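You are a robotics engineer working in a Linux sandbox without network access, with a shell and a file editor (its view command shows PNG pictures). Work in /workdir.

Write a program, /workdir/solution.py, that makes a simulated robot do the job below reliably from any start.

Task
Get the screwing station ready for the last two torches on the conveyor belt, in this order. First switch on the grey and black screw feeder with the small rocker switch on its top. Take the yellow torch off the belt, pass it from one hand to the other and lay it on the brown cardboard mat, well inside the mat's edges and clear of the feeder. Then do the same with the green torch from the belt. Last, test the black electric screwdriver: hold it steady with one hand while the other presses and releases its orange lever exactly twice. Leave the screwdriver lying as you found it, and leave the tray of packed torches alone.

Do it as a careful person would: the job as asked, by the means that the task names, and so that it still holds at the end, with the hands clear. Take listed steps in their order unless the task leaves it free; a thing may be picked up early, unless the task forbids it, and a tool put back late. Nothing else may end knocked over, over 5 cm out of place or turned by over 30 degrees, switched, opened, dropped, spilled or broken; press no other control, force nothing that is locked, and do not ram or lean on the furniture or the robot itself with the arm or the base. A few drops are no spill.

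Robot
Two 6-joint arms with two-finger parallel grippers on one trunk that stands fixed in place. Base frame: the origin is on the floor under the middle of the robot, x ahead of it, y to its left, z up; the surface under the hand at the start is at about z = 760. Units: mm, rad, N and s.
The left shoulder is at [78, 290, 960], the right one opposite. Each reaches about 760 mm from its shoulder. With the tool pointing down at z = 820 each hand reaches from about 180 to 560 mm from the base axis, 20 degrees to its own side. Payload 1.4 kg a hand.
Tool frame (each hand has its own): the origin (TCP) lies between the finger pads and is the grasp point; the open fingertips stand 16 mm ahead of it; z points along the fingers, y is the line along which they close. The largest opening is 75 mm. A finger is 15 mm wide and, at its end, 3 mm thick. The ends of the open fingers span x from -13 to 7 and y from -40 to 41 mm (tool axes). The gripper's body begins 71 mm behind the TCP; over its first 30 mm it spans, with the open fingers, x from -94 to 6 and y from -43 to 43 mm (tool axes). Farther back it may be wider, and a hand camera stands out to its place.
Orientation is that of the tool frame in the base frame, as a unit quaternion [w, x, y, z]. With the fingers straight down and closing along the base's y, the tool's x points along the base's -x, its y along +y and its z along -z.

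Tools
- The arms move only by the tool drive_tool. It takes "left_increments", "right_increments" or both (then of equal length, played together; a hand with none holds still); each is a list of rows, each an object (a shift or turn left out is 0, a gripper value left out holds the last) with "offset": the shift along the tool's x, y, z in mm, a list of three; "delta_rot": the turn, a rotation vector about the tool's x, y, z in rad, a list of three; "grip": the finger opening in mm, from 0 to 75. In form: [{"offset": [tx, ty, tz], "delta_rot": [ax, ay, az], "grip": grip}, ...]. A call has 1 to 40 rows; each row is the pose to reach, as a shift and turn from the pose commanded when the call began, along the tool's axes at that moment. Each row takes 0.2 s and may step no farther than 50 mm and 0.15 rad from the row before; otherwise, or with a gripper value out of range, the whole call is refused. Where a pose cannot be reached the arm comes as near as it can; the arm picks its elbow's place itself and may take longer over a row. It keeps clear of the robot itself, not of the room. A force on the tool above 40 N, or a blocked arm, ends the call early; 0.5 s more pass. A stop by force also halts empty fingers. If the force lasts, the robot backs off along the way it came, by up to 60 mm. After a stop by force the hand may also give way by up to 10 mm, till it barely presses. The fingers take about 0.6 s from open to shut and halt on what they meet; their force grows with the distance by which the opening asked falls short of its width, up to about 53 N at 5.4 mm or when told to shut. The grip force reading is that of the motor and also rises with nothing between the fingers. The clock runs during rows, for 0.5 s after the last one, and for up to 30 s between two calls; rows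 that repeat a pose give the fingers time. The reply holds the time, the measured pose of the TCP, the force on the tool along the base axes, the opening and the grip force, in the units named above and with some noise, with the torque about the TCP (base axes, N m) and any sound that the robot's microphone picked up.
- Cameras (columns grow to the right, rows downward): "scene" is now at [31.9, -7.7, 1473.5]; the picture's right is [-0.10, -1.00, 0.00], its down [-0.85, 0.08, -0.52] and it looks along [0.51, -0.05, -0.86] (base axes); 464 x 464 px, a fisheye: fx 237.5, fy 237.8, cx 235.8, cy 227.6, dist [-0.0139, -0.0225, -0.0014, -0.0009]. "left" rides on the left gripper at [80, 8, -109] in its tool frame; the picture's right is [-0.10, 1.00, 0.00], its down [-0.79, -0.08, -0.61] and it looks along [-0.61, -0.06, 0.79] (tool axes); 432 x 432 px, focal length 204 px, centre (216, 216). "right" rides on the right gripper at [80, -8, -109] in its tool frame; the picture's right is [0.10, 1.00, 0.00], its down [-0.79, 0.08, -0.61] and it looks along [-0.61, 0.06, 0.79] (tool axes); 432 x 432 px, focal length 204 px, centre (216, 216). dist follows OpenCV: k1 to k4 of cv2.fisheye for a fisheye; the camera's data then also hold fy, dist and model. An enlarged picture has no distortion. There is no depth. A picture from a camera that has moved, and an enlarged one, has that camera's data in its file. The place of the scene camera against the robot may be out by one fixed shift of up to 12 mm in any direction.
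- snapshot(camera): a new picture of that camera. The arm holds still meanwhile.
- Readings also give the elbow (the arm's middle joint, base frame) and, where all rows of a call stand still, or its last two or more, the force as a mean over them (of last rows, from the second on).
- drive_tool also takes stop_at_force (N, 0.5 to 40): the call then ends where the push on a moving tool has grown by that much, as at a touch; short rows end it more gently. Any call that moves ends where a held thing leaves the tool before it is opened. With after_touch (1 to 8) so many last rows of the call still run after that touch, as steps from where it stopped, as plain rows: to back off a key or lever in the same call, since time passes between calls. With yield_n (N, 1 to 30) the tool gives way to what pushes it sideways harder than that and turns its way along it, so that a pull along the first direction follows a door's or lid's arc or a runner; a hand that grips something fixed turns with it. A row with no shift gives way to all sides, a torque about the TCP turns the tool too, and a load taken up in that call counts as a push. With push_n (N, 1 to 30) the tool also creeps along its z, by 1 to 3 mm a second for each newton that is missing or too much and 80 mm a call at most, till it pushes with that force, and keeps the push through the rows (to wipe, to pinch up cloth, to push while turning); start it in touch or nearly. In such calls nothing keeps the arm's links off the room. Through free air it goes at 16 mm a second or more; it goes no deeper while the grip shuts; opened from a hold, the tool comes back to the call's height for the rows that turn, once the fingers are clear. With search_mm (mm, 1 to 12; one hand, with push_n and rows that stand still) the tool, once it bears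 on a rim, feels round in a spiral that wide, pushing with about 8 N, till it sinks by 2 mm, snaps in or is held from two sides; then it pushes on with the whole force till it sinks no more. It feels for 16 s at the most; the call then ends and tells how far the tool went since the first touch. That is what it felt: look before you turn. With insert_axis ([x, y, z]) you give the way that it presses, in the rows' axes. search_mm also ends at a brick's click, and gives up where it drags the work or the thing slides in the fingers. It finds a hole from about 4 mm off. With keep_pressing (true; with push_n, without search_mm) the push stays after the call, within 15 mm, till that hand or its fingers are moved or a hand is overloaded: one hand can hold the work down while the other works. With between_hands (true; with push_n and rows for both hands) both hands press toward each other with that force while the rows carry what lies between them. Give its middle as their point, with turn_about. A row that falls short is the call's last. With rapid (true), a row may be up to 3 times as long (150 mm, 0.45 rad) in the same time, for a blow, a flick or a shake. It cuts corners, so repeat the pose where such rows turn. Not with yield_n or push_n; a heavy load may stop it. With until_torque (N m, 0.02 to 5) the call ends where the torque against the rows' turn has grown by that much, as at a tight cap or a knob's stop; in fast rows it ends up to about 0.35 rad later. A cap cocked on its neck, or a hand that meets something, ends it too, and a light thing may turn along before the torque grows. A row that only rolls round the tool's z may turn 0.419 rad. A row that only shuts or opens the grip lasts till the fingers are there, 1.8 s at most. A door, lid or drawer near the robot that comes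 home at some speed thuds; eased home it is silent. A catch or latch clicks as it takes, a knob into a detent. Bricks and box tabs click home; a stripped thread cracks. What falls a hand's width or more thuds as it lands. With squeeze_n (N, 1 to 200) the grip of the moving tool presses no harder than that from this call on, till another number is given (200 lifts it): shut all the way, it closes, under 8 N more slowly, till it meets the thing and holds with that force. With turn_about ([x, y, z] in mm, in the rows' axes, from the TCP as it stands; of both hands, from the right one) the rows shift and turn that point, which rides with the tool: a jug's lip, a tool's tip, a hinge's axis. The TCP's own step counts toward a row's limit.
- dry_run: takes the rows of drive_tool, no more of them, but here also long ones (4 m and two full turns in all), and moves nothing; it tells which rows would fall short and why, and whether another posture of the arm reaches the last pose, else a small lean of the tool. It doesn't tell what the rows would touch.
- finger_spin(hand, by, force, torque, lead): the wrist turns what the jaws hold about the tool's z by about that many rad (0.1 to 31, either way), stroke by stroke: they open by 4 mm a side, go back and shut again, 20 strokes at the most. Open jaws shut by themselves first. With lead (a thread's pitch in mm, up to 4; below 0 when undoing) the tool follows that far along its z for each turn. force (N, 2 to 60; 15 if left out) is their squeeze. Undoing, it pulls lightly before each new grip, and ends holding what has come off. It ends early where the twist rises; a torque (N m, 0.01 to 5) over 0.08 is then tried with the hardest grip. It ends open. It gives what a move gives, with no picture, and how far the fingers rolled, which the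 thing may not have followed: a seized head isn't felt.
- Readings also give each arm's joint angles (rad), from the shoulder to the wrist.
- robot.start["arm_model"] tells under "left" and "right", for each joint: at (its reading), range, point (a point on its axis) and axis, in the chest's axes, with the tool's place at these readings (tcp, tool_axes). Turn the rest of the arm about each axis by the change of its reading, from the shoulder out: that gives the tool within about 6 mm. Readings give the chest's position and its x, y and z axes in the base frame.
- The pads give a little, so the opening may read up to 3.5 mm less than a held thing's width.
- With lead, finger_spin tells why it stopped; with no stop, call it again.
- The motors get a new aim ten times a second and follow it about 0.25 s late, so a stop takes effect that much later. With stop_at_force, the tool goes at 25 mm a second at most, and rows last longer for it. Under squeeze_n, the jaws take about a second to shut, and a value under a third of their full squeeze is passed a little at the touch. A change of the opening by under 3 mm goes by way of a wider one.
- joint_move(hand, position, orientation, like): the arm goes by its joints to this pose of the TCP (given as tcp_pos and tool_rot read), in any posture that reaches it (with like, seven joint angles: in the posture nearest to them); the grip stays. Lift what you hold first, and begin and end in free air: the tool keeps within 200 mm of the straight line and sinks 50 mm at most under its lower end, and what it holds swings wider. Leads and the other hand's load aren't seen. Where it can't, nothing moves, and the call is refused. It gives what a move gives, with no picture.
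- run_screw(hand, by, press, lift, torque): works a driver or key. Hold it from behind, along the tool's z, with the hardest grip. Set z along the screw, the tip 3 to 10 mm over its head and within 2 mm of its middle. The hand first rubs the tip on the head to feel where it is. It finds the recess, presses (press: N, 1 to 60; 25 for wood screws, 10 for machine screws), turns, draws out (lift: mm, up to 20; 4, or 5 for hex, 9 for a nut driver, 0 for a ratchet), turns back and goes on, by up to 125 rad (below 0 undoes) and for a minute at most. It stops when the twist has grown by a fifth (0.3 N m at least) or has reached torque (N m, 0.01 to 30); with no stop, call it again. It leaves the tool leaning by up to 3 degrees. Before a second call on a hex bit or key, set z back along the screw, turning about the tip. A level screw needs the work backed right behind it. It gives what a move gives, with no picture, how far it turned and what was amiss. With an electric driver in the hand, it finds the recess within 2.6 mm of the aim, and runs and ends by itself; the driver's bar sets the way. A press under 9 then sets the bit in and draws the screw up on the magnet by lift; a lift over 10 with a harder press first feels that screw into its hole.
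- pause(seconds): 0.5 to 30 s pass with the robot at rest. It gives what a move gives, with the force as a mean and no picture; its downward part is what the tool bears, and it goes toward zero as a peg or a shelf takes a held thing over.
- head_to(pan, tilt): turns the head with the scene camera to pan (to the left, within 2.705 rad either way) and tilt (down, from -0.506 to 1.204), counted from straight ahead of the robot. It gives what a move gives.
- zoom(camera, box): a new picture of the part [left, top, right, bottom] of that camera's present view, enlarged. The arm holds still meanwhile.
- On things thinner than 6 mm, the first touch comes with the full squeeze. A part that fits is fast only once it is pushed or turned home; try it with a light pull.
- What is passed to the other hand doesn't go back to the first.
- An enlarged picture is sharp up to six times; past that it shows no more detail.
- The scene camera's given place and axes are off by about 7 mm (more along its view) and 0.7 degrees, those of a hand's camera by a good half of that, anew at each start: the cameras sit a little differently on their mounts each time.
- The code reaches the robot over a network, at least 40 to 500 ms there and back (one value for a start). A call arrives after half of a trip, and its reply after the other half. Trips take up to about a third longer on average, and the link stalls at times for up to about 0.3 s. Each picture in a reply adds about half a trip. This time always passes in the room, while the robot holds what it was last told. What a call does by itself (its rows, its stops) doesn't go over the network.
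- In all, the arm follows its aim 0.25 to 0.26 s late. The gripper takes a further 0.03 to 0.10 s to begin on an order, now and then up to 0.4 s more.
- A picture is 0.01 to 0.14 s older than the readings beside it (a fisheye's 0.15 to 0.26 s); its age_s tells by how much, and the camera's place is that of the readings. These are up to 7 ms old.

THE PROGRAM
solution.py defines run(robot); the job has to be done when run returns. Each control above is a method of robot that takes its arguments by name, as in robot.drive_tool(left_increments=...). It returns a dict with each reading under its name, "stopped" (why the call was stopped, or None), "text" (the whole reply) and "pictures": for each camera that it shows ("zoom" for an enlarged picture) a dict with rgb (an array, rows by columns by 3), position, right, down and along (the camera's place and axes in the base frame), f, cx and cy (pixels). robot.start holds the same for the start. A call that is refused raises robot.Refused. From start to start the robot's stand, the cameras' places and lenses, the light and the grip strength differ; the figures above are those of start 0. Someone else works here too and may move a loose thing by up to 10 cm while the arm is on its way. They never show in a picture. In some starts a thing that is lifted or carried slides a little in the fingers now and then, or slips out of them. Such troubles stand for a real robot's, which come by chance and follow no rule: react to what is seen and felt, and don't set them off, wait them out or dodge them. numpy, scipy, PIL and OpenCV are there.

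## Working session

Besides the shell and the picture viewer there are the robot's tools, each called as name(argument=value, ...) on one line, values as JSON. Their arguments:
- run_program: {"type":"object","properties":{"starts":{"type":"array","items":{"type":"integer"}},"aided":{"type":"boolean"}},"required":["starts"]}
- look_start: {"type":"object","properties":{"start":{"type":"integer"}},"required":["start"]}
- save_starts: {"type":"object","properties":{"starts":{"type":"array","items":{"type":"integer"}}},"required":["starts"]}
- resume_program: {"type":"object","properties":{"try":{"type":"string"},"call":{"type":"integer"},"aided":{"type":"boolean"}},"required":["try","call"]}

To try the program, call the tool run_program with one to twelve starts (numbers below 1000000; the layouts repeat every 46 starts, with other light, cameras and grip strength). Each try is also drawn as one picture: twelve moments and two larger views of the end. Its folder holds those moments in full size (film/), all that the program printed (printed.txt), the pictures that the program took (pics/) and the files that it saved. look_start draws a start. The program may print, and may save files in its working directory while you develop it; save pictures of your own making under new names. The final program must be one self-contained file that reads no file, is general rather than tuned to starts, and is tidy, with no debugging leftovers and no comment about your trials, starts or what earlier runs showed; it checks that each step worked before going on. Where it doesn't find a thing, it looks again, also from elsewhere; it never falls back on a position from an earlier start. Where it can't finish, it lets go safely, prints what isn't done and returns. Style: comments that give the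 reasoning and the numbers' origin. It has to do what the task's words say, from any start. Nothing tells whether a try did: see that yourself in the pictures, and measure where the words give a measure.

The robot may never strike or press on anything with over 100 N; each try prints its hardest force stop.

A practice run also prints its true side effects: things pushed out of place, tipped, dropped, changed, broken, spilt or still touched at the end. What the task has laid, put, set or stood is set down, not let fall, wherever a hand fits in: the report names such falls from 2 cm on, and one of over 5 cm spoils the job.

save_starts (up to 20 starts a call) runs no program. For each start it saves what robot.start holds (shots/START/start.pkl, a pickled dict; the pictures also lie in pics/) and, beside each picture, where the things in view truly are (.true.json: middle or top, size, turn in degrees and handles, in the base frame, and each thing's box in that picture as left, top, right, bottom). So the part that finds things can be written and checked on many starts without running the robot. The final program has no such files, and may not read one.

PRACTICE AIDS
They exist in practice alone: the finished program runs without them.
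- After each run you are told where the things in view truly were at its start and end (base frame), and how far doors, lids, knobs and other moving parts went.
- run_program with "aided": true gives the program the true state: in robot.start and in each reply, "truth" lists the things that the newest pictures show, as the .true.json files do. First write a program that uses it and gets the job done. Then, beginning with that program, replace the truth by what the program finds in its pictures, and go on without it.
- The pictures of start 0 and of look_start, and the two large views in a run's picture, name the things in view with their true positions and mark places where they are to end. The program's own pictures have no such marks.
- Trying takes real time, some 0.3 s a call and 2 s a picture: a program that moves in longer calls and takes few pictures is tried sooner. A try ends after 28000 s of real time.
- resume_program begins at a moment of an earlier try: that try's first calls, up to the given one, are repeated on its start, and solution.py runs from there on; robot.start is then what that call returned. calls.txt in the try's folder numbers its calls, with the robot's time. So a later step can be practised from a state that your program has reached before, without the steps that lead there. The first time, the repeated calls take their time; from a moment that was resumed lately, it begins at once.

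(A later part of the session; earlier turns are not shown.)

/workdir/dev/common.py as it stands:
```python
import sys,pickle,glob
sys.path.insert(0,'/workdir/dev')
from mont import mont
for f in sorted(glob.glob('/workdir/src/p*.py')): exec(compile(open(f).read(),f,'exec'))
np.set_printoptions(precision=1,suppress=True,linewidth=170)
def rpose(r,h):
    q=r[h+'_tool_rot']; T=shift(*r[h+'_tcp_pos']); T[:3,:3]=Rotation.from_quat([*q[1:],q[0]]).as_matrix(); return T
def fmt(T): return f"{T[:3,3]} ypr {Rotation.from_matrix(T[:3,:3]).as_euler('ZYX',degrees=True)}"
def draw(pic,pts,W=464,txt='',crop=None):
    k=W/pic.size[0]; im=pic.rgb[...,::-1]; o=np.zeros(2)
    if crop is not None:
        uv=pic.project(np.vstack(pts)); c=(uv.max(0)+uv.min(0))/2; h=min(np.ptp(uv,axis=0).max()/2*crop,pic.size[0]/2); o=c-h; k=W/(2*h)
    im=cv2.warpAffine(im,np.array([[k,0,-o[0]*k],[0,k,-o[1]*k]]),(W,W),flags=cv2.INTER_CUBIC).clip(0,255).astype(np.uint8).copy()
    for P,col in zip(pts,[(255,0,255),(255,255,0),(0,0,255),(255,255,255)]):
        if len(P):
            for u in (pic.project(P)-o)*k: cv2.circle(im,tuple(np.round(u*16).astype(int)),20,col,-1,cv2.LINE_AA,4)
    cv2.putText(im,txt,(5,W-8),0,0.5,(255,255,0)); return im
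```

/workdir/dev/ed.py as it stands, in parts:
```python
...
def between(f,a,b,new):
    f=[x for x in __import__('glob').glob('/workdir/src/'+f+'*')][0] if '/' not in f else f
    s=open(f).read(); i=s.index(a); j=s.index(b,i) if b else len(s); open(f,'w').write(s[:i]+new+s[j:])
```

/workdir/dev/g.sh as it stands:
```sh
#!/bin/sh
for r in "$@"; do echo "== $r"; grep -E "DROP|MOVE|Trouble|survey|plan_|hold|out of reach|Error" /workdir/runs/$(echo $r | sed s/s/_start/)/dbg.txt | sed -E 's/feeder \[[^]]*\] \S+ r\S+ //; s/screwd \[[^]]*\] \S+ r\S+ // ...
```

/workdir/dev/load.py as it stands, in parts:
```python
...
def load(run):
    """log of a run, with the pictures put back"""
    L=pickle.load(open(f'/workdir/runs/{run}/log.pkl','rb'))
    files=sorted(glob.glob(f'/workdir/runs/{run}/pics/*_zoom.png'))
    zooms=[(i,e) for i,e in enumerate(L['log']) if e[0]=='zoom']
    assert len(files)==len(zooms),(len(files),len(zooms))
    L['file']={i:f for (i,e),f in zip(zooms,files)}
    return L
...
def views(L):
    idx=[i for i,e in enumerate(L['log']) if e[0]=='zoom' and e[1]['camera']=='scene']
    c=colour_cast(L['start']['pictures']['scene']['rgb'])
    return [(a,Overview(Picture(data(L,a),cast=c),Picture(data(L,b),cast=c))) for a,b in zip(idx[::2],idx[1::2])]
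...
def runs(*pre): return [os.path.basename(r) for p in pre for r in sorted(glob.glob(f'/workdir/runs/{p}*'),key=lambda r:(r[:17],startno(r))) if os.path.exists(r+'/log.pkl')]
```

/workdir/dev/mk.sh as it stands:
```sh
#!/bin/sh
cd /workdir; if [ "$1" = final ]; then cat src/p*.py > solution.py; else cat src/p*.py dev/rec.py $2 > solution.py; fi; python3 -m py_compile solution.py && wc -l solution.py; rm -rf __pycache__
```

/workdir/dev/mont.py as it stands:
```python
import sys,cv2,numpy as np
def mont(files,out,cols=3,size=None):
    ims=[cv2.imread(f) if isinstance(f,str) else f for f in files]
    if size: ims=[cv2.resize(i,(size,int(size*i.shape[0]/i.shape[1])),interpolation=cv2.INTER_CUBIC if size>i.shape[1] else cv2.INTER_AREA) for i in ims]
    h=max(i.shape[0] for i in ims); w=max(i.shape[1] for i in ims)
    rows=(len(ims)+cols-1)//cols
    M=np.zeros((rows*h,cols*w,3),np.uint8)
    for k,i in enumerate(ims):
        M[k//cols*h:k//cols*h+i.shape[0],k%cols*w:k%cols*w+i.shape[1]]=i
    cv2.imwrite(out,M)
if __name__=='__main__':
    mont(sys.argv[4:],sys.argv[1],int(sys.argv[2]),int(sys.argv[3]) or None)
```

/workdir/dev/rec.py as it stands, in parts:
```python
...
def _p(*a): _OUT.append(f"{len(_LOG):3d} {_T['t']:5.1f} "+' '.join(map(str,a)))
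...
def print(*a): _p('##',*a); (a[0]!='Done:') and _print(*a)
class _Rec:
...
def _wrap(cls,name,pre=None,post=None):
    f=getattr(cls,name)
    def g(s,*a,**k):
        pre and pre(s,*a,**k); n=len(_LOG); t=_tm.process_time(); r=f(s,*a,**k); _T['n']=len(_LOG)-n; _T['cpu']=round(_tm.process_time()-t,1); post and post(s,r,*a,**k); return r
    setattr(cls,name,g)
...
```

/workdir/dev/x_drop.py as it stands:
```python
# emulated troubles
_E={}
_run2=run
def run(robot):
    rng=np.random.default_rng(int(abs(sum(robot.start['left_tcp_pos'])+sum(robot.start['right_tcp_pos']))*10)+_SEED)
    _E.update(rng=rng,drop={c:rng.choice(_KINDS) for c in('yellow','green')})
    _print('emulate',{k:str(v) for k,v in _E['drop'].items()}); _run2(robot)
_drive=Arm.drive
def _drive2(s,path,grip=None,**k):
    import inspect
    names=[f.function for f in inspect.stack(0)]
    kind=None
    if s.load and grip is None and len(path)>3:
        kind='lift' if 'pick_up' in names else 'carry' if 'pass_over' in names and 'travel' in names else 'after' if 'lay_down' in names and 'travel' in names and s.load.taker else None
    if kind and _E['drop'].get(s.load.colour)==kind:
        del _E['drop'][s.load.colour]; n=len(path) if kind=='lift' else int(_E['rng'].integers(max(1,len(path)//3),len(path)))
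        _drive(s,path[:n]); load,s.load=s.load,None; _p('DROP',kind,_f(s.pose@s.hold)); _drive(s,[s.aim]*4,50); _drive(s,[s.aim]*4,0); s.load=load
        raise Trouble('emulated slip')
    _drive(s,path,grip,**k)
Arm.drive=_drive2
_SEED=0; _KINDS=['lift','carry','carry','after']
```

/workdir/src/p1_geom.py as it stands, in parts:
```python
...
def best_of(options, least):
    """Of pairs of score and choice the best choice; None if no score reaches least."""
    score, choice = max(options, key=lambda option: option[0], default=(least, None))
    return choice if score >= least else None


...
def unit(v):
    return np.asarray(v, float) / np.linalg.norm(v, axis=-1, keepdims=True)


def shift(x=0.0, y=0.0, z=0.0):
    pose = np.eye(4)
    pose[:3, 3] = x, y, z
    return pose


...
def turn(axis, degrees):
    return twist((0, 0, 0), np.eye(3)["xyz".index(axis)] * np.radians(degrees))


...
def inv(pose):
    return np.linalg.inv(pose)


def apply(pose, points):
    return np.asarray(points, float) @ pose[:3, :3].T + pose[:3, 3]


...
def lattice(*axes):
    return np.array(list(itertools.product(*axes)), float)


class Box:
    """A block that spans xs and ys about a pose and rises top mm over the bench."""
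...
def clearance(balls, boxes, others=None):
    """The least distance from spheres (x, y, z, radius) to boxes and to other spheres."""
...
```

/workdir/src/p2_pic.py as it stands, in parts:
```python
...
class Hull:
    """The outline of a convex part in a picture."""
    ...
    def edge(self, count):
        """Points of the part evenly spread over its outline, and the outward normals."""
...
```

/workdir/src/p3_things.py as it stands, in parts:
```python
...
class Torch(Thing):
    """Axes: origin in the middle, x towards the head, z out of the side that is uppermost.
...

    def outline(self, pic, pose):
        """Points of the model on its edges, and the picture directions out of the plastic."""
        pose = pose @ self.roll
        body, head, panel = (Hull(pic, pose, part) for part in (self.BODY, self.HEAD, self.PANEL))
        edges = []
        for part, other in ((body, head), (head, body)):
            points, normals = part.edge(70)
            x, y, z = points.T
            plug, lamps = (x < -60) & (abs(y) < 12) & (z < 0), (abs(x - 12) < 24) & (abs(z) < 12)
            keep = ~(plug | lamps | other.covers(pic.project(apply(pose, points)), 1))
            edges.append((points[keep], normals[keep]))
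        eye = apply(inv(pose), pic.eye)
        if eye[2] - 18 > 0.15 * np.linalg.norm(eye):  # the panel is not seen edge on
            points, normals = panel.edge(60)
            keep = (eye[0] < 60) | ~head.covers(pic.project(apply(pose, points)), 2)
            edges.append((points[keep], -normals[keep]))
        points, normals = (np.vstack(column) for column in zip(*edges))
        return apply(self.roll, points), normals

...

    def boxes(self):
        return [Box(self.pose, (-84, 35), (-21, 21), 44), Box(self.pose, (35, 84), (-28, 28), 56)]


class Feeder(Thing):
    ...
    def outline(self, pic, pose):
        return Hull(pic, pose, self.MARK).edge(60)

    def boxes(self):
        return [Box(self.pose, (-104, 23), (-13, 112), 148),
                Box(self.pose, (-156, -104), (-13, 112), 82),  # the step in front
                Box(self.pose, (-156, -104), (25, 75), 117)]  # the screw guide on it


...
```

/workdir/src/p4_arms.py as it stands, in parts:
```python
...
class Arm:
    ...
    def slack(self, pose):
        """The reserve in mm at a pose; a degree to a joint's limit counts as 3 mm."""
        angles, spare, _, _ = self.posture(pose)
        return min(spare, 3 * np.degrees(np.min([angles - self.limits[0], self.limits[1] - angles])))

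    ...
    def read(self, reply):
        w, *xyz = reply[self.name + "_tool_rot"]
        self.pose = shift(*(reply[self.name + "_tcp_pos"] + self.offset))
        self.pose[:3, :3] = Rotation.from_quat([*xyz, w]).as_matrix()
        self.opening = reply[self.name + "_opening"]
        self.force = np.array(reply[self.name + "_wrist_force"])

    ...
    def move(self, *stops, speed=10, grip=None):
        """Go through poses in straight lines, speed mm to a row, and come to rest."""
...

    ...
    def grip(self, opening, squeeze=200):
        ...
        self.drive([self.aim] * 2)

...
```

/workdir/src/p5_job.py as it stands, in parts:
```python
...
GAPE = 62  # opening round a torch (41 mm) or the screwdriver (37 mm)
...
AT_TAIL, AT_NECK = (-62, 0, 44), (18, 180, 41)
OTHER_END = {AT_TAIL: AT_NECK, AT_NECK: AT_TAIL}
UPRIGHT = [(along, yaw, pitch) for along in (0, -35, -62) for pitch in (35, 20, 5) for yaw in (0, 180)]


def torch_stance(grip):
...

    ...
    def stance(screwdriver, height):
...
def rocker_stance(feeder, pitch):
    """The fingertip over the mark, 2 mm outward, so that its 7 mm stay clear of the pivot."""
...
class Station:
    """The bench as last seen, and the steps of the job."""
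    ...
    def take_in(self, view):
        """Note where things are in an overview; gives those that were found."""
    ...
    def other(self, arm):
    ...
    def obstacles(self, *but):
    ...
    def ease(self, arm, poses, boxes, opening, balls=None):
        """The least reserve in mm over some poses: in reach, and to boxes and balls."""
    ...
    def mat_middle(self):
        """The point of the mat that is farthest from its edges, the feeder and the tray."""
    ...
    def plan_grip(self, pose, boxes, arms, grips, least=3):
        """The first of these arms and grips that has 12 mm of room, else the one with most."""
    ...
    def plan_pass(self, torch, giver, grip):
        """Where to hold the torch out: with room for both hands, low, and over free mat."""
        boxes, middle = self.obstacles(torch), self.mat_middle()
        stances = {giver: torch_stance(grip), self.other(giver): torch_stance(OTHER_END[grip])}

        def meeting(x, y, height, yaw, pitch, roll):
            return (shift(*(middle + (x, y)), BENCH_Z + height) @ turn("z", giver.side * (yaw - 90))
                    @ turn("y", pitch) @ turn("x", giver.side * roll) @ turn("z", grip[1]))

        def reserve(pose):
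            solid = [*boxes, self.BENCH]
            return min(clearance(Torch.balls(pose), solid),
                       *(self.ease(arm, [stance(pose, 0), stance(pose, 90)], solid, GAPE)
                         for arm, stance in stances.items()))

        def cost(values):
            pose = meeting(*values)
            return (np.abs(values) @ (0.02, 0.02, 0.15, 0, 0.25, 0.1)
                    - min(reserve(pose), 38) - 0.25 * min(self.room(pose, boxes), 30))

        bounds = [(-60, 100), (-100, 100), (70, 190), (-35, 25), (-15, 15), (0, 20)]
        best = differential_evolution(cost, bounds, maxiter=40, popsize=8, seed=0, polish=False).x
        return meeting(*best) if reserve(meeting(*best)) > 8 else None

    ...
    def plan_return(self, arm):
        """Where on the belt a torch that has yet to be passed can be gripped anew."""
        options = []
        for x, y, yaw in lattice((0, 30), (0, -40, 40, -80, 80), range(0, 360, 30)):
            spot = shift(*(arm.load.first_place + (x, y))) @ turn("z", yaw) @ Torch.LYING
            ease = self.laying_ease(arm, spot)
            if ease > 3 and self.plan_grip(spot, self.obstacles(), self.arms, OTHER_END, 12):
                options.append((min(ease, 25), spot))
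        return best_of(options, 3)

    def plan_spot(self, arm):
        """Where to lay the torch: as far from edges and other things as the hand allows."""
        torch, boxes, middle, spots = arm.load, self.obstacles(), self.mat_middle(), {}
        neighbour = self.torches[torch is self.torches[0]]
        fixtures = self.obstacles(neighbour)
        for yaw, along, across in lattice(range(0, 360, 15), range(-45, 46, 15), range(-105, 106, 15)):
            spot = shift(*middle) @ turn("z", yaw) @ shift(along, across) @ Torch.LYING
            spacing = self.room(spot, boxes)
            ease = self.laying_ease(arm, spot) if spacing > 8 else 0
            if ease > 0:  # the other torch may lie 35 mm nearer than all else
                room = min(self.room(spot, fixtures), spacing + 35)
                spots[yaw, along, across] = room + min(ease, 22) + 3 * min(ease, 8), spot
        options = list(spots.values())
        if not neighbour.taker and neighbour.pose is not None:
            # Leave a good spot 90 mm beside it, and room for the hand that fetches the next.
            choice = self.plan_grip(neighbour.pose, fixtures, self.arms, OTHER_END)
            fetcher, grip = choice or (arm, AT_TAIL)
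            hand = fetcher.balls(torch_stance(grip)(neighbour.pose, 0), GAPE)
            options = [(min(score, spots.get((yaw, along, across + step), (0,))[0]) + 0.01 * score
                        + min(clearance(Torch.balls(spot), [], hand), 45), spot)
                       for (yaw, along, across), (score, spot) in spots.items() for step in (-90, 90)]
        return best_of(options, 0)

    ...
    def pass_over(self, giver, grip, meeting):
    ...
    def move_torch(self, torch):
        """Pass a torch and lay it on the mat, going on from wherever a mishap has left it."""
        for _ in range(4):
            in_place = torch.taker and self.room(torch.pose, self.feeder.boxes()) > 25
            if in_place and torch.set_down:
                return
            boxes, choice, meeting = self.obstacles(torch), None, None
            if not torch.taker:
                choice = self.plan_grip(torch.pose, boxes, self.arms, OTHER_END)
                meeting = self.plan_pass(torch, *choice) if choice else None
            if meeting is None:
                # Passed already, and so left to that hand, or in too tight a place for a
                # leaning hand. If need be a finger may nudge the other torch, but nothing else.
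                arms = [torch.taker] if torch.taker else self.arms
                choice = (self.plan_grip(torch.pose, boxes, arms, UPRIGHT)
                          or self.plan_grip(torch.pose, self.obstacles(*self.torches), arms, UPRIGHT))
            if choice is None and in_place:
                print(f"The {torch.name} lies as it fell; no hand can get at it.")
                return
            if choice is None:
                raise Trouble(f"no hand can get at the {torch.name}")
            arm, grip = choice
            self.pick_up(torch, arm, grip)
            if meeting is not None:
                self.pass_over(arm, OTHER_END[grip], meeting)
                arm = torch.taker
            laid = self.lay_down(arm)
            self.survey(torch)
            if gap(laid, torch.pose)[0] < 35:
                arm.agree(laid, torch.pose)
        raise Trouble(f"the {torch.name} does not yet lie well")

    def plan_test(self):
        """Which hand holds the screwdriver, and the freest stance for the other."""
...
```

View /tmp/a.png

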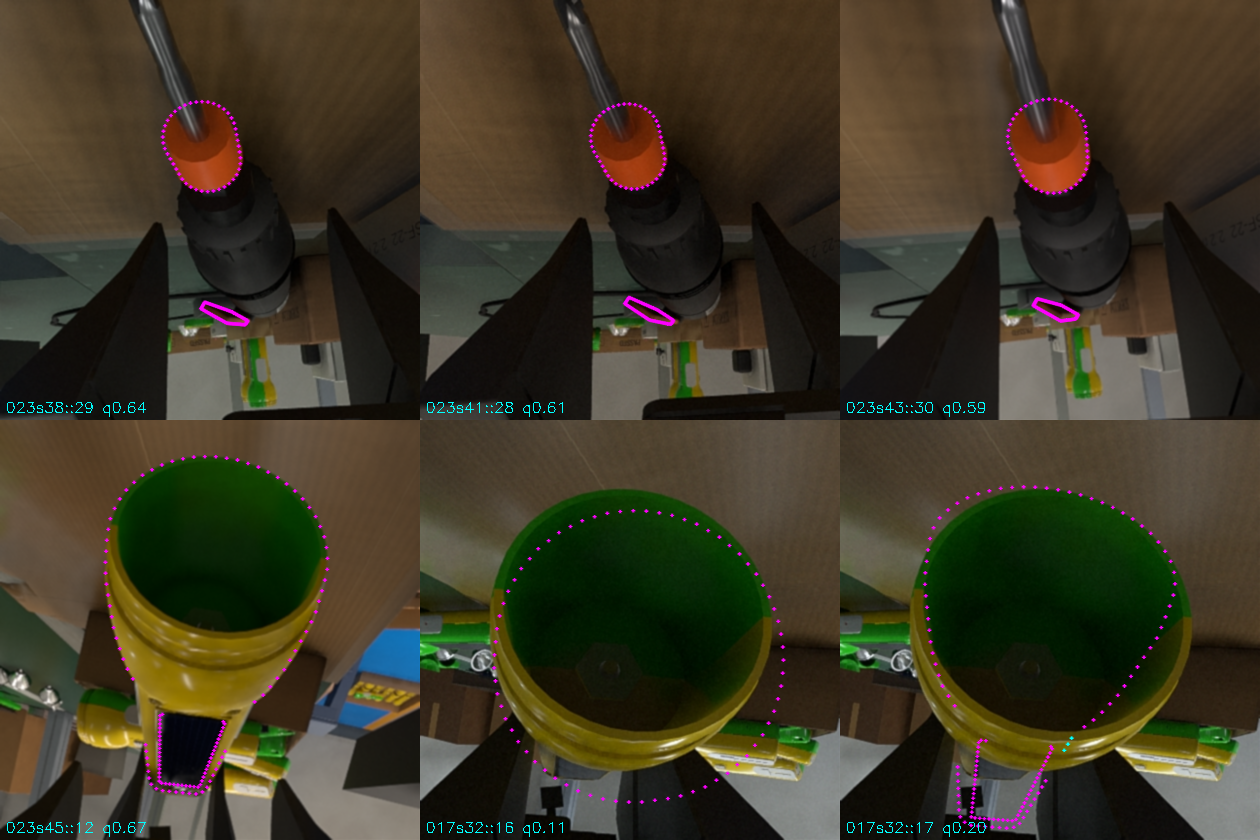

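```bash
cd /workdir && cat dev/t2.py dev/load.py; ls dev
```

```text
from load import *
import time
from multiprocessing import Pool
class R: Refused=KeyError
def one(run):
    out=[run]
    L=load(run); R.start=L['start']; st=Station(R); st.take_in(views(L)[0][1]); M=st.mat_middle(); Z=shift(*-M)
    for t in st.torches:
        B=st.obstacles(t); a,g=st.plan_grip(t.pose,B,st.arms,[AT_TAIL,AT_NECK])
        m=st.plan_pass(t,a,g); o=st.other(a); g2=OTHER_END[g]
        s=[' ',t.name[0],a.name[0],'ease %.0f'%st.ease(a,[torch_stance(g)(t.pose,h) for h in(0,45,100)],B,GAPE),'pass',fmt(Z@m),'ease %.0f %.0f room %.0f'%(st.ease(a,[torch_stance(g)(m,h) for h in(0,90)],B,GAPE),st.ease(o,[torch_stance(g2)(m,h) for h in (0,90)],B,GAPE),st.room(m,B))]
        t0=time.time(); o.load=t; o.hold=inv(torch_stance(g2)(np.eye(4),0)); t.taker=o; p=st.plan_spot(o); s+=['  spot',(Z@p)[:2,3],'%.0f'%heading(p[:3,0]),'edge %.0f room %.0f ease %.0f %.1fs'%(st.room(p,st.feeder.boxes()),st.room(p,B),st.ease(o,[p@inv(o.hold)],B,GAPE),time.time()-t0)]; o.load=None; t.pose=p
        out.append(' '.join(map(str,s)))
    return '\n'.join(out)
if __name__=='__main__':
    with Pool(2) as p: print('\n'.join(p.map(one,sys.argv[1:] or ['017_start30','017_start31','017_start32','017_start33','017_start34'])))
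from common import *
import json,os
from PIL import Image
def load(run):
    """log of a run, with the pictures put back"""
    L=pickle.load(open(f'/workdir/runs/{run}/log.pkl','rb'))
    files=sorted(glob.glob(f'/workdir/runs/{run}/pics/*_zoom.png'))
    zooms=[(i,e) for i,e in enumerate(L['log']) if e[0]=='zoom']
    assert len(files)==len(zooms),(len(files),len(zooms))
    L['file']={i:f for (i,e),f in zip(zooms,files)}
    return L
def data(L,i):
    return {**L['log'][i][2]['pictures']['zoom'],'rgb':np.array(Image.open(L['file'][i]).convert('RGB'))}
def views(L):
    idx=[i for i,e in enumerate(L['log']) if e[0]=='zoom' and e[1]['camera']=='scene']
    c=colour_cast(L['start']['pictures']['scene']['rgb'])
    return [(a,Overview(Picture(data(L,a),cast=c),Picture(data(L,b),cast=c))) for a,b in zip(idx[::2],idx[1::2])]
def fitpic(L,k):
    F=L['fits'][k]; d=data(L,F['n']-1); pic=Picture(d,F['eye']-np.array(d['position']))
    finger = np.vstack([lattice((-4, 6), (0, 3.4), (16,)), lattice((-94, 6), (0, 22), (-56,))])
    pic.hand=F['tool']
    pic.fingers = [Hull(pic, F['tool'], (finger + (0, F['opening'] / 2, 0)) * (1, side, 1)) for side in (-1, 1)]
    th={'y':lambda:Torch('yellow'),'g':lambda:Torch('green'),'f':Feeder,'s':Screwdriver}[F['name'][0]]()
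    if F['roll'] is not None: th.roll=F['roll']
    return F,pic,th
MS=np.array([(385,170),(335,120),(385,70),(435,120),(385,120)],float)
def startno(run): return int(run.split('start')[1])
def runs(*pre): return [os.path.basename(r) for p in pre for r in sorted(glob.glob(f'/workdir/runs/{p}*'),key=lambda r:(r[:17],startno(r))) if os.path.exists(r+'/log.pkl')]
b1.py
col.py
common.py
dims.py
dims2.py
e1.py
e2.py
e3.py
e4.py
ed.py
f1.py
f2.py
g.sh
ik2.py
kin.py
lib0.py
load.py
m1.py
m2.py
m3.py
m4.py
m5.py
m6.py
m7.py
mk.sh
mont.py
ov.py
pr.py
q.py
q2.py
r1.py
r2.py
r3.py
rec.py
s.py
shape.py
show.py
summ.py
summ2.py
t1.py
t2.py
t3.py
t4.py
tips.py
tips2.py
tr.py
v.py
x_click.py
x_drop.py
```

```bash
cd /workdir && cat > dev/t5.py <<'EOF'
from load import *
import time
from multiprocessing import Pool
class R: Refused=KeyError
def one(run):
    out=[run]
    L=load(run); R.start=L['start']; st=Station(R); st.take_in(views(L)[0][1]); M=st.mat_middle()
    rows=[]
    for dx in (100,70,35,0,-35,-70,-100):
        row='%5d '%dx
        for t in st.torches:
            p0=t.pose
            oth=st.torches[0].pose
            if t is st.torches[1]: st.torches[0].pose=shift(*(M+(0,-45)))@turn('z',180)@Torch.LYING
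            for dy in (100,70,35,0,-35,-70,-100):
                t.pose=shift(dx,dy)@p0
                B=st.obstacles(t)
                if np.hypot(dx,dy)>101: row+='   '; continue
                if clearance(Torch.balls(t.pose),B)<0: row+=' . '; continue
                c=st.plan_grip(t.pose,B,st.arms,OTHER_END)
                if c: row+=' '+c[0].name[0]+'TN'[c[1]==AT_NECK]
                else:
                    c=st.plan_grip(t.pose,B,st.arms,UPRIGHT); c2=c or st.plan_grip(t.pose,st.obstacles(*st.torches),st.arms,UPRIGHT)
                    row+=' XX' if not c2 else ' '+c2[0].name[0]+('u' if c else 'n')
            t.pose=p0; st.torches[0].pose=oth; row+='  |'
        for t in (st.screwdriver,st.feeder):
            p0=t.pose
            for dy in (100,70,35,0,-35,-70,-100):
                t.pose=shift(dx,dy)@p0
                if np.hypot(dx,dy)>101: row+='   '; continue
                if t is st.screwdriver:
                    balls=np.c_[apply(t.pose,lattice(range(-120,120,20),(0,),(0,))),[20]*12]
                    if clearance(balls,st.obstacles(t))<0 : row+=' . '; continue
                    c=st.plan_test(); row+=' '+c[0].name[0]+' ' if c else ' XX'
                else:
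                    stances = [rocker_stance(t.pose, pitch) for pitch in (15, 20, 25, 30, 35, 40)]
                    c = best_of([(min(30, *(arm.slack(stance(t.pose, h)) for h in (0, 60))), (arm, stance)) for arm in st.arms[::-1] for stance in stances], 8)
                    row+=' '+c[0].name[0]+' ' if c else ' XX'
            t.pose=p0; row+='  |'
        out.append(row)
    return '\n'.join(out)
if __name__=='__main__':
    with Pool(2) as p: print('\n'.join(p.map(one,sys.argv[1:] or ['017_start30','017_start31','017_start32','017_start33','017_start35'])))
EOF
time python3 dev/t5.py
```

```text
017_start30
  100           lT           |          lT           |          .            |          r            |
   70     ln lT lT lT lT     |    lu lu lT lT lT     |    .  .  .  .  .      |    r  r  r  r  r      |
   35     .  lT lT lT lT     |    XX lu lT lT lT     |    .  .  .  .  XX     |    r  r  r  r  r      |
    0  .  .  lT lT lT lT XX  | XX XX XX lT lT lT lT  | .  l  l  l  l  l  l   | r  r  r  r  r  r  r   |
  -35     .  lT lT lT lT     |    XX XX lT lT lT     |    l  l  l  l  l      |    r  r  r  r  r      |
  -70     .  lT lT lT lT     |    .  XX lT lT lT     |    l  l  l  l  l      |    r  r  r  r  r      |
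 -100           lT           |          lT           |          XX           |          r            |
017_start31
  100           lT           |          lT           |          .            |          r            |
   70     ln lT lT lT lT     |    lu lT lT lT lT     |    .  .  .  .  .      |    r  r  r  r  r      |
   35     .  lT lT lT lT     |    lu lu lT lT lT     |    .  .  .  XX XX     |    r  r  r  r  r      |
    0  .  .  lT lT lT lT lu  | lu lu lu lT lT lT lT  | .  l  l  l  l  l  l   | r  r  r  r  r  r  r   |
  -35     lu lT lT lT lT     |    XX lu lT lT lT     |    XX XX XX XX XX     |    r  r  r  r  r      |
  -70     lT lT lT lT lT     |    .  lu lT lT lT     |    XX XX XX XX XX     |    r  r  r  r  r      |
 -100           lT           |          lT           |          XX           |          r            |
017_start32
  100           lT           |          lT           |          .            |          r            |
   70     ln lT lT lT rT     |    lu lu lT lT lT     |    .  .  .  .  .      |    r  r  r  r  r      |
   35     .  lT lT lT lT     |    XX lu lT lT lT     |    .  .  .  .  XX     |    r  r  r  r  r      |
    0  .  .  lT lT lT lT ru  | XX XX lu lT lT lT lT  | .  l  l  l  l  l  l   | r  r  r  r  r  r  r   |
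  -35     .  lT lT lT lT     |    XX XX lT lT lT     |    l  l  l  l  l      |    r  r  r  r  r      |
  -70     lT lT lT lT lT     |    .  XX lT lT lT     |    l  l  l  l  XX     |    r  r  r  r  r      |
 -100           lT           |          lT           |          XX           |          r            |
017_start33
  100           XX           |          lT           |          .            |          XX           |
   70     .  lT lT lT XX     |    XX lu lT lT lT     |    .  .  .  .  .      |    XX r  r  r  r      |
   35     .  lT lT lT lT     |    XX lu lT lT lT     |    .  .  .  .  XX     |    r  r  r  r  r      |
    0  .  .  lT lT lT lT XX  | XX XX XX lT lT lT lT  | .  l  l  l  l  l  l   | r  r  r  r  r  r  r   |
  -35     .  lT lT lT lT     |    XX XX lT lT lT     |    l  l  l  l  l      |    r  r  r  r  r      |
  -70     .  lT lT lT lT     |    .  XX lT lT lT     |    l  l  l  l  l      |    r  r  r  r  r      |
 -100           lT           |          lu           |          l            |          r            |
017_start35
  100           lT           |          lT           |          .            |          r            |
   70     ln lT lT lT rT     |    lu lT lT lT lT     |    .  .  .  .  .      |    r  r  r  r  r      |
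   35     .  lT lT lT lT     |    XX lu lT lT lT     |    .  .  .  XX XX     |    r  r  r  r  r      |
    0  .  .  lT lT lT lT ru  | XX XX lu lT lT lT lT  | .  l  l  l  l  l  l   | r  r  r  r  r  r  r   |
  -35     .  lT lT lT lT     |    XX lu lT lT lT     |    l  l  l  l  l      |    r  r  r  r  r      |
  -70     lT lT lT lT lT     |    .  lu lT lT lT     |    l  l  l  l  XX     |    r  r  r  r  r      |
 -100           lT           |          lT           |          XX           |          r            |
real	0m12.824s
user	0m19.948s
sys	0m0.747s
```

```bash
cd /workdir && cat > dev/mv.py <<'EOF'
import sys,glob,re,numpy as np
for p in sys.argv[1:]:
  for r in sorted(glob.glob(f'/workdir/runs/{p}*'),key=lambda r:(r[:17],int(r.split('start')[1]))):
    try: T=open(r+'/dbg.txt').read()
    except Exception: continue
    o=[]
    for n in('yellow','green ','screwd','feeder'):
        P=np.array([[float(x) for x in m.split()] for l in T.split('\n') if 'survey' in l for m in re.findall(n+r' \[([^]]*)\]',l)])
        if not len(P): continue
        d=np.linalg.norm(P-P[0],axis=1); d=d[d<150]
        o.append('%s %.0f'%(n[0],d.max()))
    off=re.findall(r'offset (\w)\w+ \[([^]]*)\]',T)
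    print(r.split('/')[-1],*o,'offs',[a+'%.0f'%np.linalg.norm([float(x) for x in b.split()]) for a,b in off])
EOF
python3 dev/mv.py 017 023 | tr -d "'," ; cat runs/023_start45/printed.txt; ls runs/023_start45
```

```text
017_start26 y 0 g 0 s 1 f 1 offs [r16 l16 l9 r25 l8 r25 l17 r12]
017_start27 y 0 g 0 s 1 f 1 offs [r21 l21 l18 r21 l15 r19 l15 r14]
017_start28 y 1 g 3 s 1 f 2 offs [r11 l11 l11 r11 l9 r13 l11 r6]
017_start29 y 2 g 0 s 1 f 1 offs [r11 l11 l14 r9 l10 r6 l14 r5]
017_start30 y 1 g 3 s 1 f 1 offs [r6 l6 l7 r11 l7 r11 l8 r11]
017_start31 y 1 g 2 s 1 f 1 offs [r16 l16 l9 r19 l8 r17 l7 r10]
017_start32 y 0 g 1 s 1 f 1 offs [r15 l15 l33 r10 l29 r10 l38 r16]
017_start33 y 0 g 0 s 2 f 2 offs [r7 l7 l6 r9 l7 r8 l4 r4]
017_start34 y 4 g 1 offs []
017_start35 y 0 g 3 s 0 f 1 offs [r14 l14 l16 r6 l12 r1 l14 r6]
023_start36 y 1 g 0 s 1 f 2 offs [r14 l14 l31 r9 l32 r9 l22 r11]
023_start37 y 0 g 2 s 1 f 1 offs [r3 l3 l19 r12 l17 r15 l13 r9]
023_start38 y 0 g 0 s 1 f 1 offs [r19 l19 l21 r29 l19 r28 l21 r14]
023_start39 y 0 g 1 s 0 f 2 offs [r14 l14 l15 r20 l19 r22 l18 r7]
023_start40 y 0 g 0 s 1 f 2 offs [r11 l11 l14 r14 l8 r15 l15 r8]
023_start41 y 0 g 1 s 1 f 2 offs [r11 l11 l14 r2 l14 r4 l9 r7]
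023_start42 y 1 g 0 s 1 f 2 offs [r21 l21 l21 r13 l20 r10 l22 r17]
023_start43 y 0 g 2 s 1 f 2 offs [r14 l14 l16 r7 l14 r6 l14 r5]
023_start44 y 0 g 0 s 1 f 2 offs [r4 l4 l8 r22 l14 r27 l7 r7]
023_start45 y 0 g 0 s 0 f 1 offs [r14 l14 l9 r16 l11 r15 l12 r12]
calls.txt
dbg.txt
film
film.png
log.pkl
pics
printed.txt
solution.py
```

```bash
cd /workdir && sh dev/g.sh 022s3 022s2; cat runs/022_start3/printed.txt; grep -E "lower|grip" runs/022_start3/dbg.txt | cut -c1-260
```

```text
== 022s3
 36  39.5 plan_pass 3.1 left (-62, 0, 44) [411.  123.9 872.9][-106.1   14.6   10.9]
 52  62.4 hold left at -61 z -1 pitch 44 open 40.2
 53  65.6 DROP carry [625.6 100.5 930.5][-23.1  -0.7   4.5]
 55  69.3 ## : emulated slip
 60  75.5 survey 2.1 yellow [636.2 139.5] -24 r-87 green  [674.9 227.6] -0 r1
 70  89.9 hold left at 4 z 6 pitch 35 open 37.0
 70  89.9 plan_return 0.1 False
 70  89.9 plan_spot 2.2 ('[446.5  78.4 783. ][ 0. -3.  0.]', 'room 77')
 72  95.7 hold left at 5 z 5 pitch 36 open 37.0
 88 115.8 survey 2.1 yellow [458.8  73.7] 0 r-89 green  [675.  225.4] 2 r-4
 88 115.8 plan_pass 3.5 right (-62, 0, 44) [397.3  85.4 831.8][65.5 -0.4 -3.7]
 98 134.7 hold right at -61 z 1 pitch 44 open 34.2
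120 165.2 plan_spot 2.2 ('[446.5  93.5 783. ][180.  -3.   0.]', 'room 84')
122 175.0 hold left at 19 z 4 pitch 42 open 36.8
138 196.6 survey 1.8 yellow [442.9  84.7] 180 r-88 green  [674.8 227.5] -0 r1
141 199.6 plan_pass 3.2 left (-62, 0, 44) [388.6  31.3 875.9][-103.5    0.3    0.6]
154 219.9 hold left at -60 z 2 pitch 44 open 40.5
174 252.0 plan_spot 0.7 ('[431.5 183.5 783. ][180.  -3.   0.]', 'room 43')
175 256.5 DROP after [424.2 155.8 859.4][-166.3   -3.9    0.5]
177 260.3 ## : emulated slip
182 268.4 survey 2.3 yellow [442.7  84.8] 180 r-88 green  [411.7 153.1] -170 r4
192 285.6 hold right at 4 z 0 pitch 35 open 41.8
192 285.6 plan_spot 0.7 ('[416.5 177.6 783. ][-165.   -3.    0.]', 'room 23')
194 287.6 hold right at 3 z -0 pitch 35 open 41.8
210 310.3 survey 2.4 green  [412.  175.9] -167 r5 yellow [442.9  84.1] 180 r-88
== 022s2
 39  43.4 plan_pass 3.1 left (-62, 0, 44) [360.7  72.8 872.9][-110.8   14.9   10.5]
 49  62.1 hold left at -62 z 5 pitch 43 open 40.6
 50  68.8 DROP carry [398.6  59.1 915.7][-92.6  12.    9.9]
 52  72.3 ## : emulated slip
 57  79.5 survey 2.1 green  [591.9 167.2] 1 r1 yellow [474.7  58.3] -84 r180
 73 100.5 hold left at 1 z 4 pitch 19 open 42.3
 73 100.5 plan_return 0.0 False
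 73 100.5 plan_spot 1.8 ('[374.2  21.6 783. ][ 0. -3.  0.]', 'room 75')
 75 107.1 hold left at -1 z 6 pitch 16 open 42.0
 92 129.8 survey 2.1 yellow [378.   23.2] -1 r178 green  [592.  167.2] 1 r1
105 148.9 hold left at -3 z 0 pitch 34 open 42.3
105 148.9 plan_return 0.1 [591.1  48.2 783. ][ 0. -3.  0.]
107 152.9 hold left at -2 z -0 pitch 34 open 42.3
124 175.4 survey 2.1 yellow [585.5  38.9] 0 r178 green  [591.8 167.1] 1 r1
124 175.4 plan_pass 3.3 left (-62, 0, 44) [343.9  29.1 864.3][-118.7   14.1    8.5]
134 194.4 hold left at -61 z 4 pitch 44 open 40.6
156 231.4 plan_spot 1.9 ('[374.2  21.6 783. ][180.  -3.   0.]', 'room 68')
158 236.9 hold right at 16 z 4 pitch 41 open 42.3
174 259.5 survey 2.0 yellow [378.   11.8] -178 r-175 green  [592.  167.4] 1 r2
177 262.9 plan_pass 3.8 left (-62, 0, 44) [326.8 -18.4 876. ][-114.5    0.1    3.1]
189 285.6 DROP lift [585.4 175.4 821.8][ 0.4 -1.6 -1.5]
191 289.1 ## : emulated slip
196 295.3 survey 2.5 yellow [377.9  11.7] -178 r-176 green  [581.3 170.6] 1 r2
196 295.3 plan_pass 3.8 left (-62, 0, 44) [379.3  90.1 889.2][-98.2  10.    8.4]
209 318.3 hold left at -62 z 2 pitch 44 open 40.2
230 352.3 plan_spot 0.9 ('[374.2 111.6 783. ][180.  -3.   0.]', 'room 47')
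232 358.0 hold right at 18 z 2 pitch 45 open 42.3
247 380.4 survey 2.4 yellow [378.   11.7] -178 r-175 green  [378.8 110. ] -180 r6
emulate {'yellow': 'carry', 'green': 'after'}
Trouble (pass and lay the yellow torch): emulated slip
Trouble (pass and lay the green torch): emulated slip
 50  60.4 grip left (0,) 40.2 [589.7  96.9 788.9] F [-0.7 -1.4  0.2]
 68  88.0 grip left (0,) 37.0 [619.9 122.3 797.8] F [-0.2  0.8  1.3]
 81 107.2 lower 816.5/1 811.5/1 808.3/0 804.2/1 802.0/1 801.0/2 800.4/3 torch [455.3  71.9 794.6][ 0.  -3.9 -0.8]
 84 110.4 grip left (62,) 62.0 [441.6  56.2 800. ] F [-0.8  1.9  1.2]
 96 132.7 grip right (0,) 34.2 [382.6  62.1 781.1] F [-1.2 -1.8  2.1]
113 155.1 grip left (0,) 36.8 [389.4  83.8 839.3] F [-2.9  1.6 -0.1]
115 157.0 grip right (62,) 62.2 [360.7  20.  840.9] F [ 0.4  1.1 -2. ]
117 158.8 grip left (0,) 36.8 [389.5  83.8 839.3] F [-2.1  0.7  0.6]
131 187.5 lower 812.3/1 808.0/1 802.4/1 800.2/0 796.7/2 796.6/4 796.1/6 795.8/8 torch [451.   89.1 791.3][179.6  -2.6   0.3]
134 191.1 grip left (62,) 61.8 [412.   73.  796.7] F [-0.7  0.3  1.3]
152 217.9 grip left (0,) 40.5 [591.2 219.  790.4] F [0.6 0.1 1.1]
167 241.7 grip right (0,) 43.0 [366.6  10.5 868.9] F [2.4 1.5 2. ]
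169 243.7 grip left (62,) 62.5 [380.6  80.2 875. ] F [-2.3  0.6 -0.8]
171 245.4 grip right (0,) 43.0 [366.4  10.2 868.5] F [1.4 1.3 0. ]
190 283.4 grip right (0,) 41.8 [403.9 142.4 784.9] F [-4.1 -4.2  1.4]
203 299.5 lower 807.4/1 802.7/-1 799.7/1 794.2/1 789.6/0 789.0/2 788.5/3 786.4/3 torch [417.9 178.6 786.4][-164.6   -3.3   -0.2]
206 303.1 grip right (62,) 61.8 [403.1 166.6 786.9] F [-0.2  0.9  1.2]
226 332.5 grip left (0,) 36.2 [ 353.9 -136.1  796.2] F [ 1.4 -1.1 -0.2]
269 383.5 grip left (62,) 62.2 [ 354.2 -135.5  796.5] F [ 0.6 -1.3 -0.6]
```

```bash
cd /workdir && head -1 runs/021*/printed.txt runs/022*/printed.txt | tr '\n' ' '; grep -h DROP runs/022*/dbg.txt | cut -c1-100
```

```text
==> runs/021_start0/printed.txt <== emulate {'yellow': 'carry', 'green': 'carry'}  ==> runs/021_start1/printed.txt <== emulate {'yellow': 'lift', 'green': 'carry'}  ==> runs/021_start2/printed.txt <== emulate {'yellow': 'carry', 'green': 'lift'}  ==> runs/021_start3/printed.txt <== emulate {'yellow': 'carry', 'green': 'after'}  ==> runs/021_start34/printed.txt <== emulate {'yellow': 'carry', 'green': 'lift'}  ==> runs/022_start1/printed.txt <== emulate {'yellow': 'lift', 'green': 'carry'}  ==> runs/022_start2/printed.txt <== emulate {'yellow': 'carry', 'green': 'lift'}  ==> runs/022_start3/printed.txt <== emulate {'yellow': 'carry', 'green': 'after'}  ==> runs/022_start34/printed.txt <== emulate {'yellow': 'carry', 'green': 'lift'}  57  75.6 DROP lift [564.4  83.9 813.8][-1.5  1.   2.4]
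126 198.0 DROP carry [529.9 162.8 957.1][-18.4   1.3   1.1]
 50  68.8 DROP carry [398.6  59.1 915.7][-92.6  12.    9.9]
189 285.6 DROP lift [585.4 175.4 821.8][ 0.4 -1.6 -1.5]
 53  65.6 DROP carry [625.6 100.5 930.5][-23.1  -0.7   4.5]
175 256.5 DROP after [424.2 155.8 859.4][-166.3   -3.9    0.5]
 54  71.2 DROP carry [362.5 125.9 885.3][-71.6  10.2   0.6]
180 273.2 DROP lift [600.4 219.5 822.6][ 2.2 -1.7 -0.5]
```

```bash
cd /workdir && cp -r src /tmp/src_023 && python3 - <<'EOF'
import sys; sys.path.insert(0,'dev'); from ed import *
between('p3','''    def outline(self, pic, pose):
        edges = [Hull(pic, pose, self.LEVER).edge(90)]''','''    def boxes(self):
        return [Box(self.pose, (-140''','''    def outline(self, pic, pose):
        """Its black body has no clear edges, so the orange lever and ring stand for it."""
        lever, ring = Hull(pic, pose, self.LEVER), Hull(pic, pose, self.RING)
        weight = np.clip(lever.lengths.sum() / ring.lengths.sum(), 0.7, 2)  # less when end on
        edges = [lever.edge(int(45 * weight))]
        if unit(apply(inv(pose), pic.eye) - (140, 0, 0))[0] > -0.8:  # else the body hides it
            edges.append(ring.edge(45))
        return [np.vstack(column) for column in zip(*edges)]

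''')
sub('p5','''OTHER_END = {AT_TAIL: AT_NECK, AT_NECK: AT_TAIL}
UPRIGHT = [(along, yaw, pitch) for along in (0, -35, -62) for pitch in (35, 20, 5) for yaw in (0, 180)]
''','''SQUARE = [AT_TAIL, AT_NECK]
# Coming in askew swings the hand's camera aside; the fingers square the torch as they shut.
ASKEW = [(along, yaw + skew, pitch) for skew in (-12, 12, -22, 22) for along, yaw, pitch in SQUARE]
UPRIGHT = [(along, yaw, pitch) for along, pitch, yaw in lattice((0, -35, -62), (35, 20, 5), (0, 180))]


def other_end(grip):
    return AT_NECK if grip[0] == AT_TAIL[0] else AT_TAIL
''')
sub('p5','''        stances = {giver: torch_stance(grip), self.other(giver): torch_stance(OTHER_END[grip])}''',
'''        stances = {giver: torch_stance(other_end(grip)), self.other(giver): torch_stance(grip)}''')
sub('p5','''@ turn("z", grip[1]))''','''@ turn("z", grip[1] + 180))''')
sub('p5','''self.plan_grip(spot, self.obstacles(), self.arms, OTHER_END, 12)''','''self.plan_grip(spot, self.obstacles(), self.arms, SQUARE, 12)''')
sub('p5','''self.plan_grip(neighbour.pose, fixtures, self.arms, OTHER_END)''','''self.plan_grip(neighbour.pose, fixtures, self.arms, SQUARE)''')
sub('p5','''                choice = self.plan_grip(torch.pose, boxes, self.arms, OTHER_END)
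                meeting = self.plan_pass(torch, *choice) if choice else None
''','''                choice = (self.plan_grip(torch.pose, boxes, self.arms, SQUARE)
                          or self.plan_grip(torch.pose, boxes, self.arms, ASKEW))
                meeting = self.plan_pass(torch, choice[0], other_end(choice[1])) if choice else None
''')
sub('p5','''self.pass_over(arm, OTHER_END[grip], meeting)''','''self.pass_over(arm, other_end(grip), meeting)''')
EOF
sh dev/mk.sh; cat dev/common.py | head -12
sed -i 's/c=st.plan_grip(t.pose,B,st.arms,OTHER_END)/c=st.plan_grip(t.pose,B,st.arms,SQUARE); k=c or st.plan_grip(t.pose,B,st.arms,ASKEW)/; s/^                else:\n//' dev/t5.py
python3 - <<'EOF'
s=open('/workdir/dev/t5.py').read()
s=s.replace("""[c[1]==AT_NECK]
""","""[c[1]==AT_NECK]
                elif k: row+=' '+k[0].name[0]+'%d'%(abs((k[1][1]+90)%180-90)//10)
""")
open('/workdir/dev/t5.py','w').write(s)
EOF
python3 dev/t5.py | cut -c1-56
```

```text
1384 solution.py
import sys,pickle,glob
sys.path.insert(0,'/workdir/dev')
from mont import mont
for f in sorted(glob.glob('/workdir/src/p*.py')): exec(compile(open(f).read(),f,'exec'))
np.set_printoptions(precision=1,suppress=True,linewidth=170)
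def rpose(r,h):
    q=r[h+'_tool_rot']; T=shift(*r[h+'_tcp_pos']); T[:3,:3]=Rotation.from_quat([*q[1:],q[0]]).as_matrix(); return T
def fmt(T): return f"{T[:3,3]} ypr {Rotation.from_matrix(T[:3,:3]).as_euler('ZYX',degrees=True)}"
def draw(pic,pts,W=464,txt='',crop=None):
    k=W/pic.size[0]; im=pic.rgb[...,::-1]; o=np.zeros(2)
    if crop is not None:
        uv=pic.project(np.vstack(pts)); c=(uv.max(0)+uv.min(0))/2; h=min(np.ptp(uv,axis=0).max()/2*crop,pic.size[0]/2); o=c-h; k=W/(2*h)
017_start30
  100           lT           |          lT           |  
   70     ln lT lT lT lT     |    l2 l1 lT lT lT     |  
   35     .  lT lT lT lT     |    l2 l1 lT lT lT     |  
    0  .  .  lT lT lT lT XX  | XX XX l2 lT lT lT lT  | .
  -35     .  lT lT lT lT     |    XX XX lT lT lT     |  
  -70     .  lT lT lT lT     |    .  XX lT lT lT     |  
 -100           lT           |          lT           |  
017_start31
  100           lT           |          lT           |  
   70     ln lT lT lT lT     |    l2 lT lT lT lT     |  
   35     .  lT lT lT lT     |    l2 l1 lT lT lT     |  
    0  .  .  lT lT lT lT l2  | lu lu l2 lT lT lT lT  | .
  -35     l2 lT lT lT lT     |    XX lu lT lT lT     |  
  -70     lT lT lT lT lT     |    .  lu lT lT lT     |  
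 -100           lT           |          lT           |  
017_start32
  100           lT           |          lT           |  
   70     ln lT lT lT rT     |    l2 l1 lT lT lT     |  
   35     .  lT lT lT lT     |    l2 l1 lT lT lT     |  
    0  .  .  lT lT lT lT l2  | XX XX l2 lT lT lT lT  | .
  -35     .  lT lT lT lT     |    XX XX lT lT lT     |  
  -70     lT lT lT lT lT     |    .  XX lT lT lT     |  
 -100           lT           |          lT           |  
017_start33
  100           l2           |          lT           |  
   70     .  lT lT lT l2     |    l2 l1 lT lT lT     |  
   35     .  lT lT lT lT     |    l2 l1 lT lT lT     |  
    0  .  .  lT lT lT lT l2  | XX XX XX lT lT lT lT  | .
  -35     .  lT lT lT lT     |    XX XX lT lT lT     |  
  -70     .  lT lT lT lT     |    .  XX lT lT lT     |  
 -100           lT           |          l2           |  
017_start35
  100           lT           |          lT           |  
   70     ln lT lT lT rT     |    l2 lT lT lT lT     |  
   35     .  lT lT lT lT     |    l2 l1 lT lT lT     |  
    0  .  .  lT lT lT lT l2  | XX XX l2 lT lT lT lT  | .
  -35     .  lT lT lT lT     |    XX lu lT lT lT     |  
  -70     lT lT lT lT lT     |    .  lu lT lT lT     |  
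 -100           lT           |          lT           |  
```

```bash
cd /workdir && python3 - <<'EOF'
import sys; sys.path.insert(0,'dev'); from ed import *
sub('p5','lattice((0, -35, -62), (35, 20, 5), (0, 180))','lattice((0, -35, 18, -62), (35, 20, 5), (0, 180))')
EOF
python3 dev/t5.py | cut -c1-56; python3 - <<'EOF'
import sys; sys.path.insert(0,'/workdir/dev')
from load import *
class R: Refused=KeyError
for run in runs('023')+runs('017')[:8]:
    L=load(run); R.start=L['start']; st=Station(R); st.take_in(views(L)[0][1]); g=st.torches[1].pose
    b=st.tray; C=apply(inv(b.inverse),lattice(*np.transpose([b.low,b.high])[:2],(0,)))[:,:2]-g[:2,3]
    a=st.arms[0]
    print(run,C[np.argsort(C[:,1]-C[:,0])].ravel().round(),'ease %.0f'%st.ease(a,[torch_stance(AT_TAIL)(g,h) for h in(0,45,100)],[st.tray],GAPE))
EOF
```

```text
017_start30
  100           lT           |          lT           |  
   70     ln lT lT lT lT     |    l2 l1 lT lT lT     |  
   35     .  lT lT lT lT     |    l2 l1 lT lT lT     |  
    0  .  .  lT lT lT lT lu  | XX XX l2 lT lT lT lT  | .
  -35     .  lT lT lT lT     |    XX XX lT lT lT     |  
  -70     .  lT lT lT lT     |    .  XX lT lT lT     |  
 -100           lT           |          lT           |  
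017_start31
  100           lT           |          lT           |  
   70     ln lT lT lT lT     |    l2 lT lT lT lT     |  
   35     .  lT lT lT lT     |    l2 l1 lT lT lT     |  
    0  .  .  lT lT lT lT l2  | lu lu l2 lT lT lT lT  | .
  -35     l2 lT lT lT lT     |    XX lu lT lT lT     |  
  -70     lT lT lT lT lT     |    .  lu lT lT lT     |  
 -100           lT           |          lT           |  
017_start32
  100           lT           |          lT           |  
   70     ln lT lT lT rT     |    l2 l1 lT lT lT     |  
   35     .  lT lT lT lT     |    l2 l1 lT lT lT     |  
    0  .  .  lT lT lT lT l2  | XX XX l2 lT lT lT lT  | .
  -35     .  lT lT lT lT     |    XX lu lT lT lT     |  
  -70     lT lT lT lT lT     |    .  XX lT lT lT     |  
 -100           lT           |          lT           |  
017_start33
  100           l2           |          lT           |  
   70     .  lT lT lT l2     |    l2 l1 lT lT lT     |  
   35     .  lT lT lT lT     |    l2 l1 lT lT lT     |  
    0  .  .  lT lT lT lT l2  | XX XX XX lT lT lT lT  | .
  -35     .  lT lT lT lT     |    XX XX lT lT lT     |  
  -70     .  lT lT lT lT     |    .  XX lT lT lT     |  
 -100           lT           |          l2           |  
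017_start35
  100           lT           |          lT           |  
   70     ln lT lT lT rT     |    l2 lT lT lT lT     |  
   35     .  lT lT lT lT     |    l2 l1 lT lT lT     |  
    0  .  .  lT lT lT lT l2  | lu XX l2 lT lT lT lT  | .
  -35     .  lT lT lT lT     |    XX lu lT lT lT     |  
  -70     lT lT lT lT lT     |    .  lu lT lT lT     |  
 -100           lT           |          lT           |  
023_start36 [-148.   64. -148.  284. -398.   64. -398.  284.] ease 12
023_start37 [-144.   61. -375.   42. -162.  288. -393.  270.] ease 23
023_start38 [-142.   66. -372.   47. -167.  366. -397.  347.] ease 22
023_start39 [-139.   66. -371.   46. -160.  317. -392.  297.] ease 13
023_start40 [-141.   65. -367.   43. -164.  307. -390.  285.] ease 12
023_start41 [-142.   60. -142.  290. -390.   60. -390.  290.] ease 20
023_start42 [-139.   64. -367.   42. -163.  313. -391.  291.] ease 23
023_start43 [-145.   64. -376.   43. -167.  301. -398.  280.] ease 23
023_start44 [-144.   66. -379.   51. -158.  293. -393.  278.] ease 25
023_start45 [-145.   66. -380.   52. -159.  293. -395.  278.] ease 12
017_start26 [-137.   63. -366.   47. -152.  300. -382.  284.] ease 23
017_start27 [-143.   67. -373.   45. -171.  362. -401.  340.] ease 21
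017_start28 [-144.   59. -144.  291. -392.   59. -392.  291.] ease 20
017_start29 [-143.   64. -374.   41. -165.  299. -396.  276.] ease 13
017_start30 [-142.   59. -144.  250. -369.   56. -371.  247.] ease 14
017_start31 [-139.   66. -370.   47. -158.  304. -389.  286.] ease 26
017_start32 [-140.   62. -370.   41. -167.  345. -396.  323.] ease 22
017_start33 [-137.   66. -369.   47. -157.  310. -389.  291.] ease 15
```

```bash
cd /workdir && sed 's/^_SEED=.*/_SEED=1; _KINDS=["after"]/' dev/x_drop.py > dev/x_a.py && cat >> dev/x_a.py <<'EOF'
_pg=Station.plan_grip
def _pg2(s,pose,boxes,arms,grips,least=3):
    import inspect
    if inspect.stack(0)[1].function=='move_torch':
        if grips is SQUARE: return None
        if grips is ASKEW: grips=[(-62,22,44)]
    r=_pg(s,pose,boxes,arms,grips,least)
    if inspect.stack(0)[1].function=='move_torch': _p('plan_grip',r and (r[0].name,r[1]))
    return r
Station.plan_grip=_pg2
def _lift(s,r,t,a,g):
    if t.taker: a.move(shift(z=50)@a.aim)
_wrap(Station,'pick_up',None,_lift)
EOF
sh dev/mk.sh dev dev/x_a.py
```

```text
1418 solution.py
```

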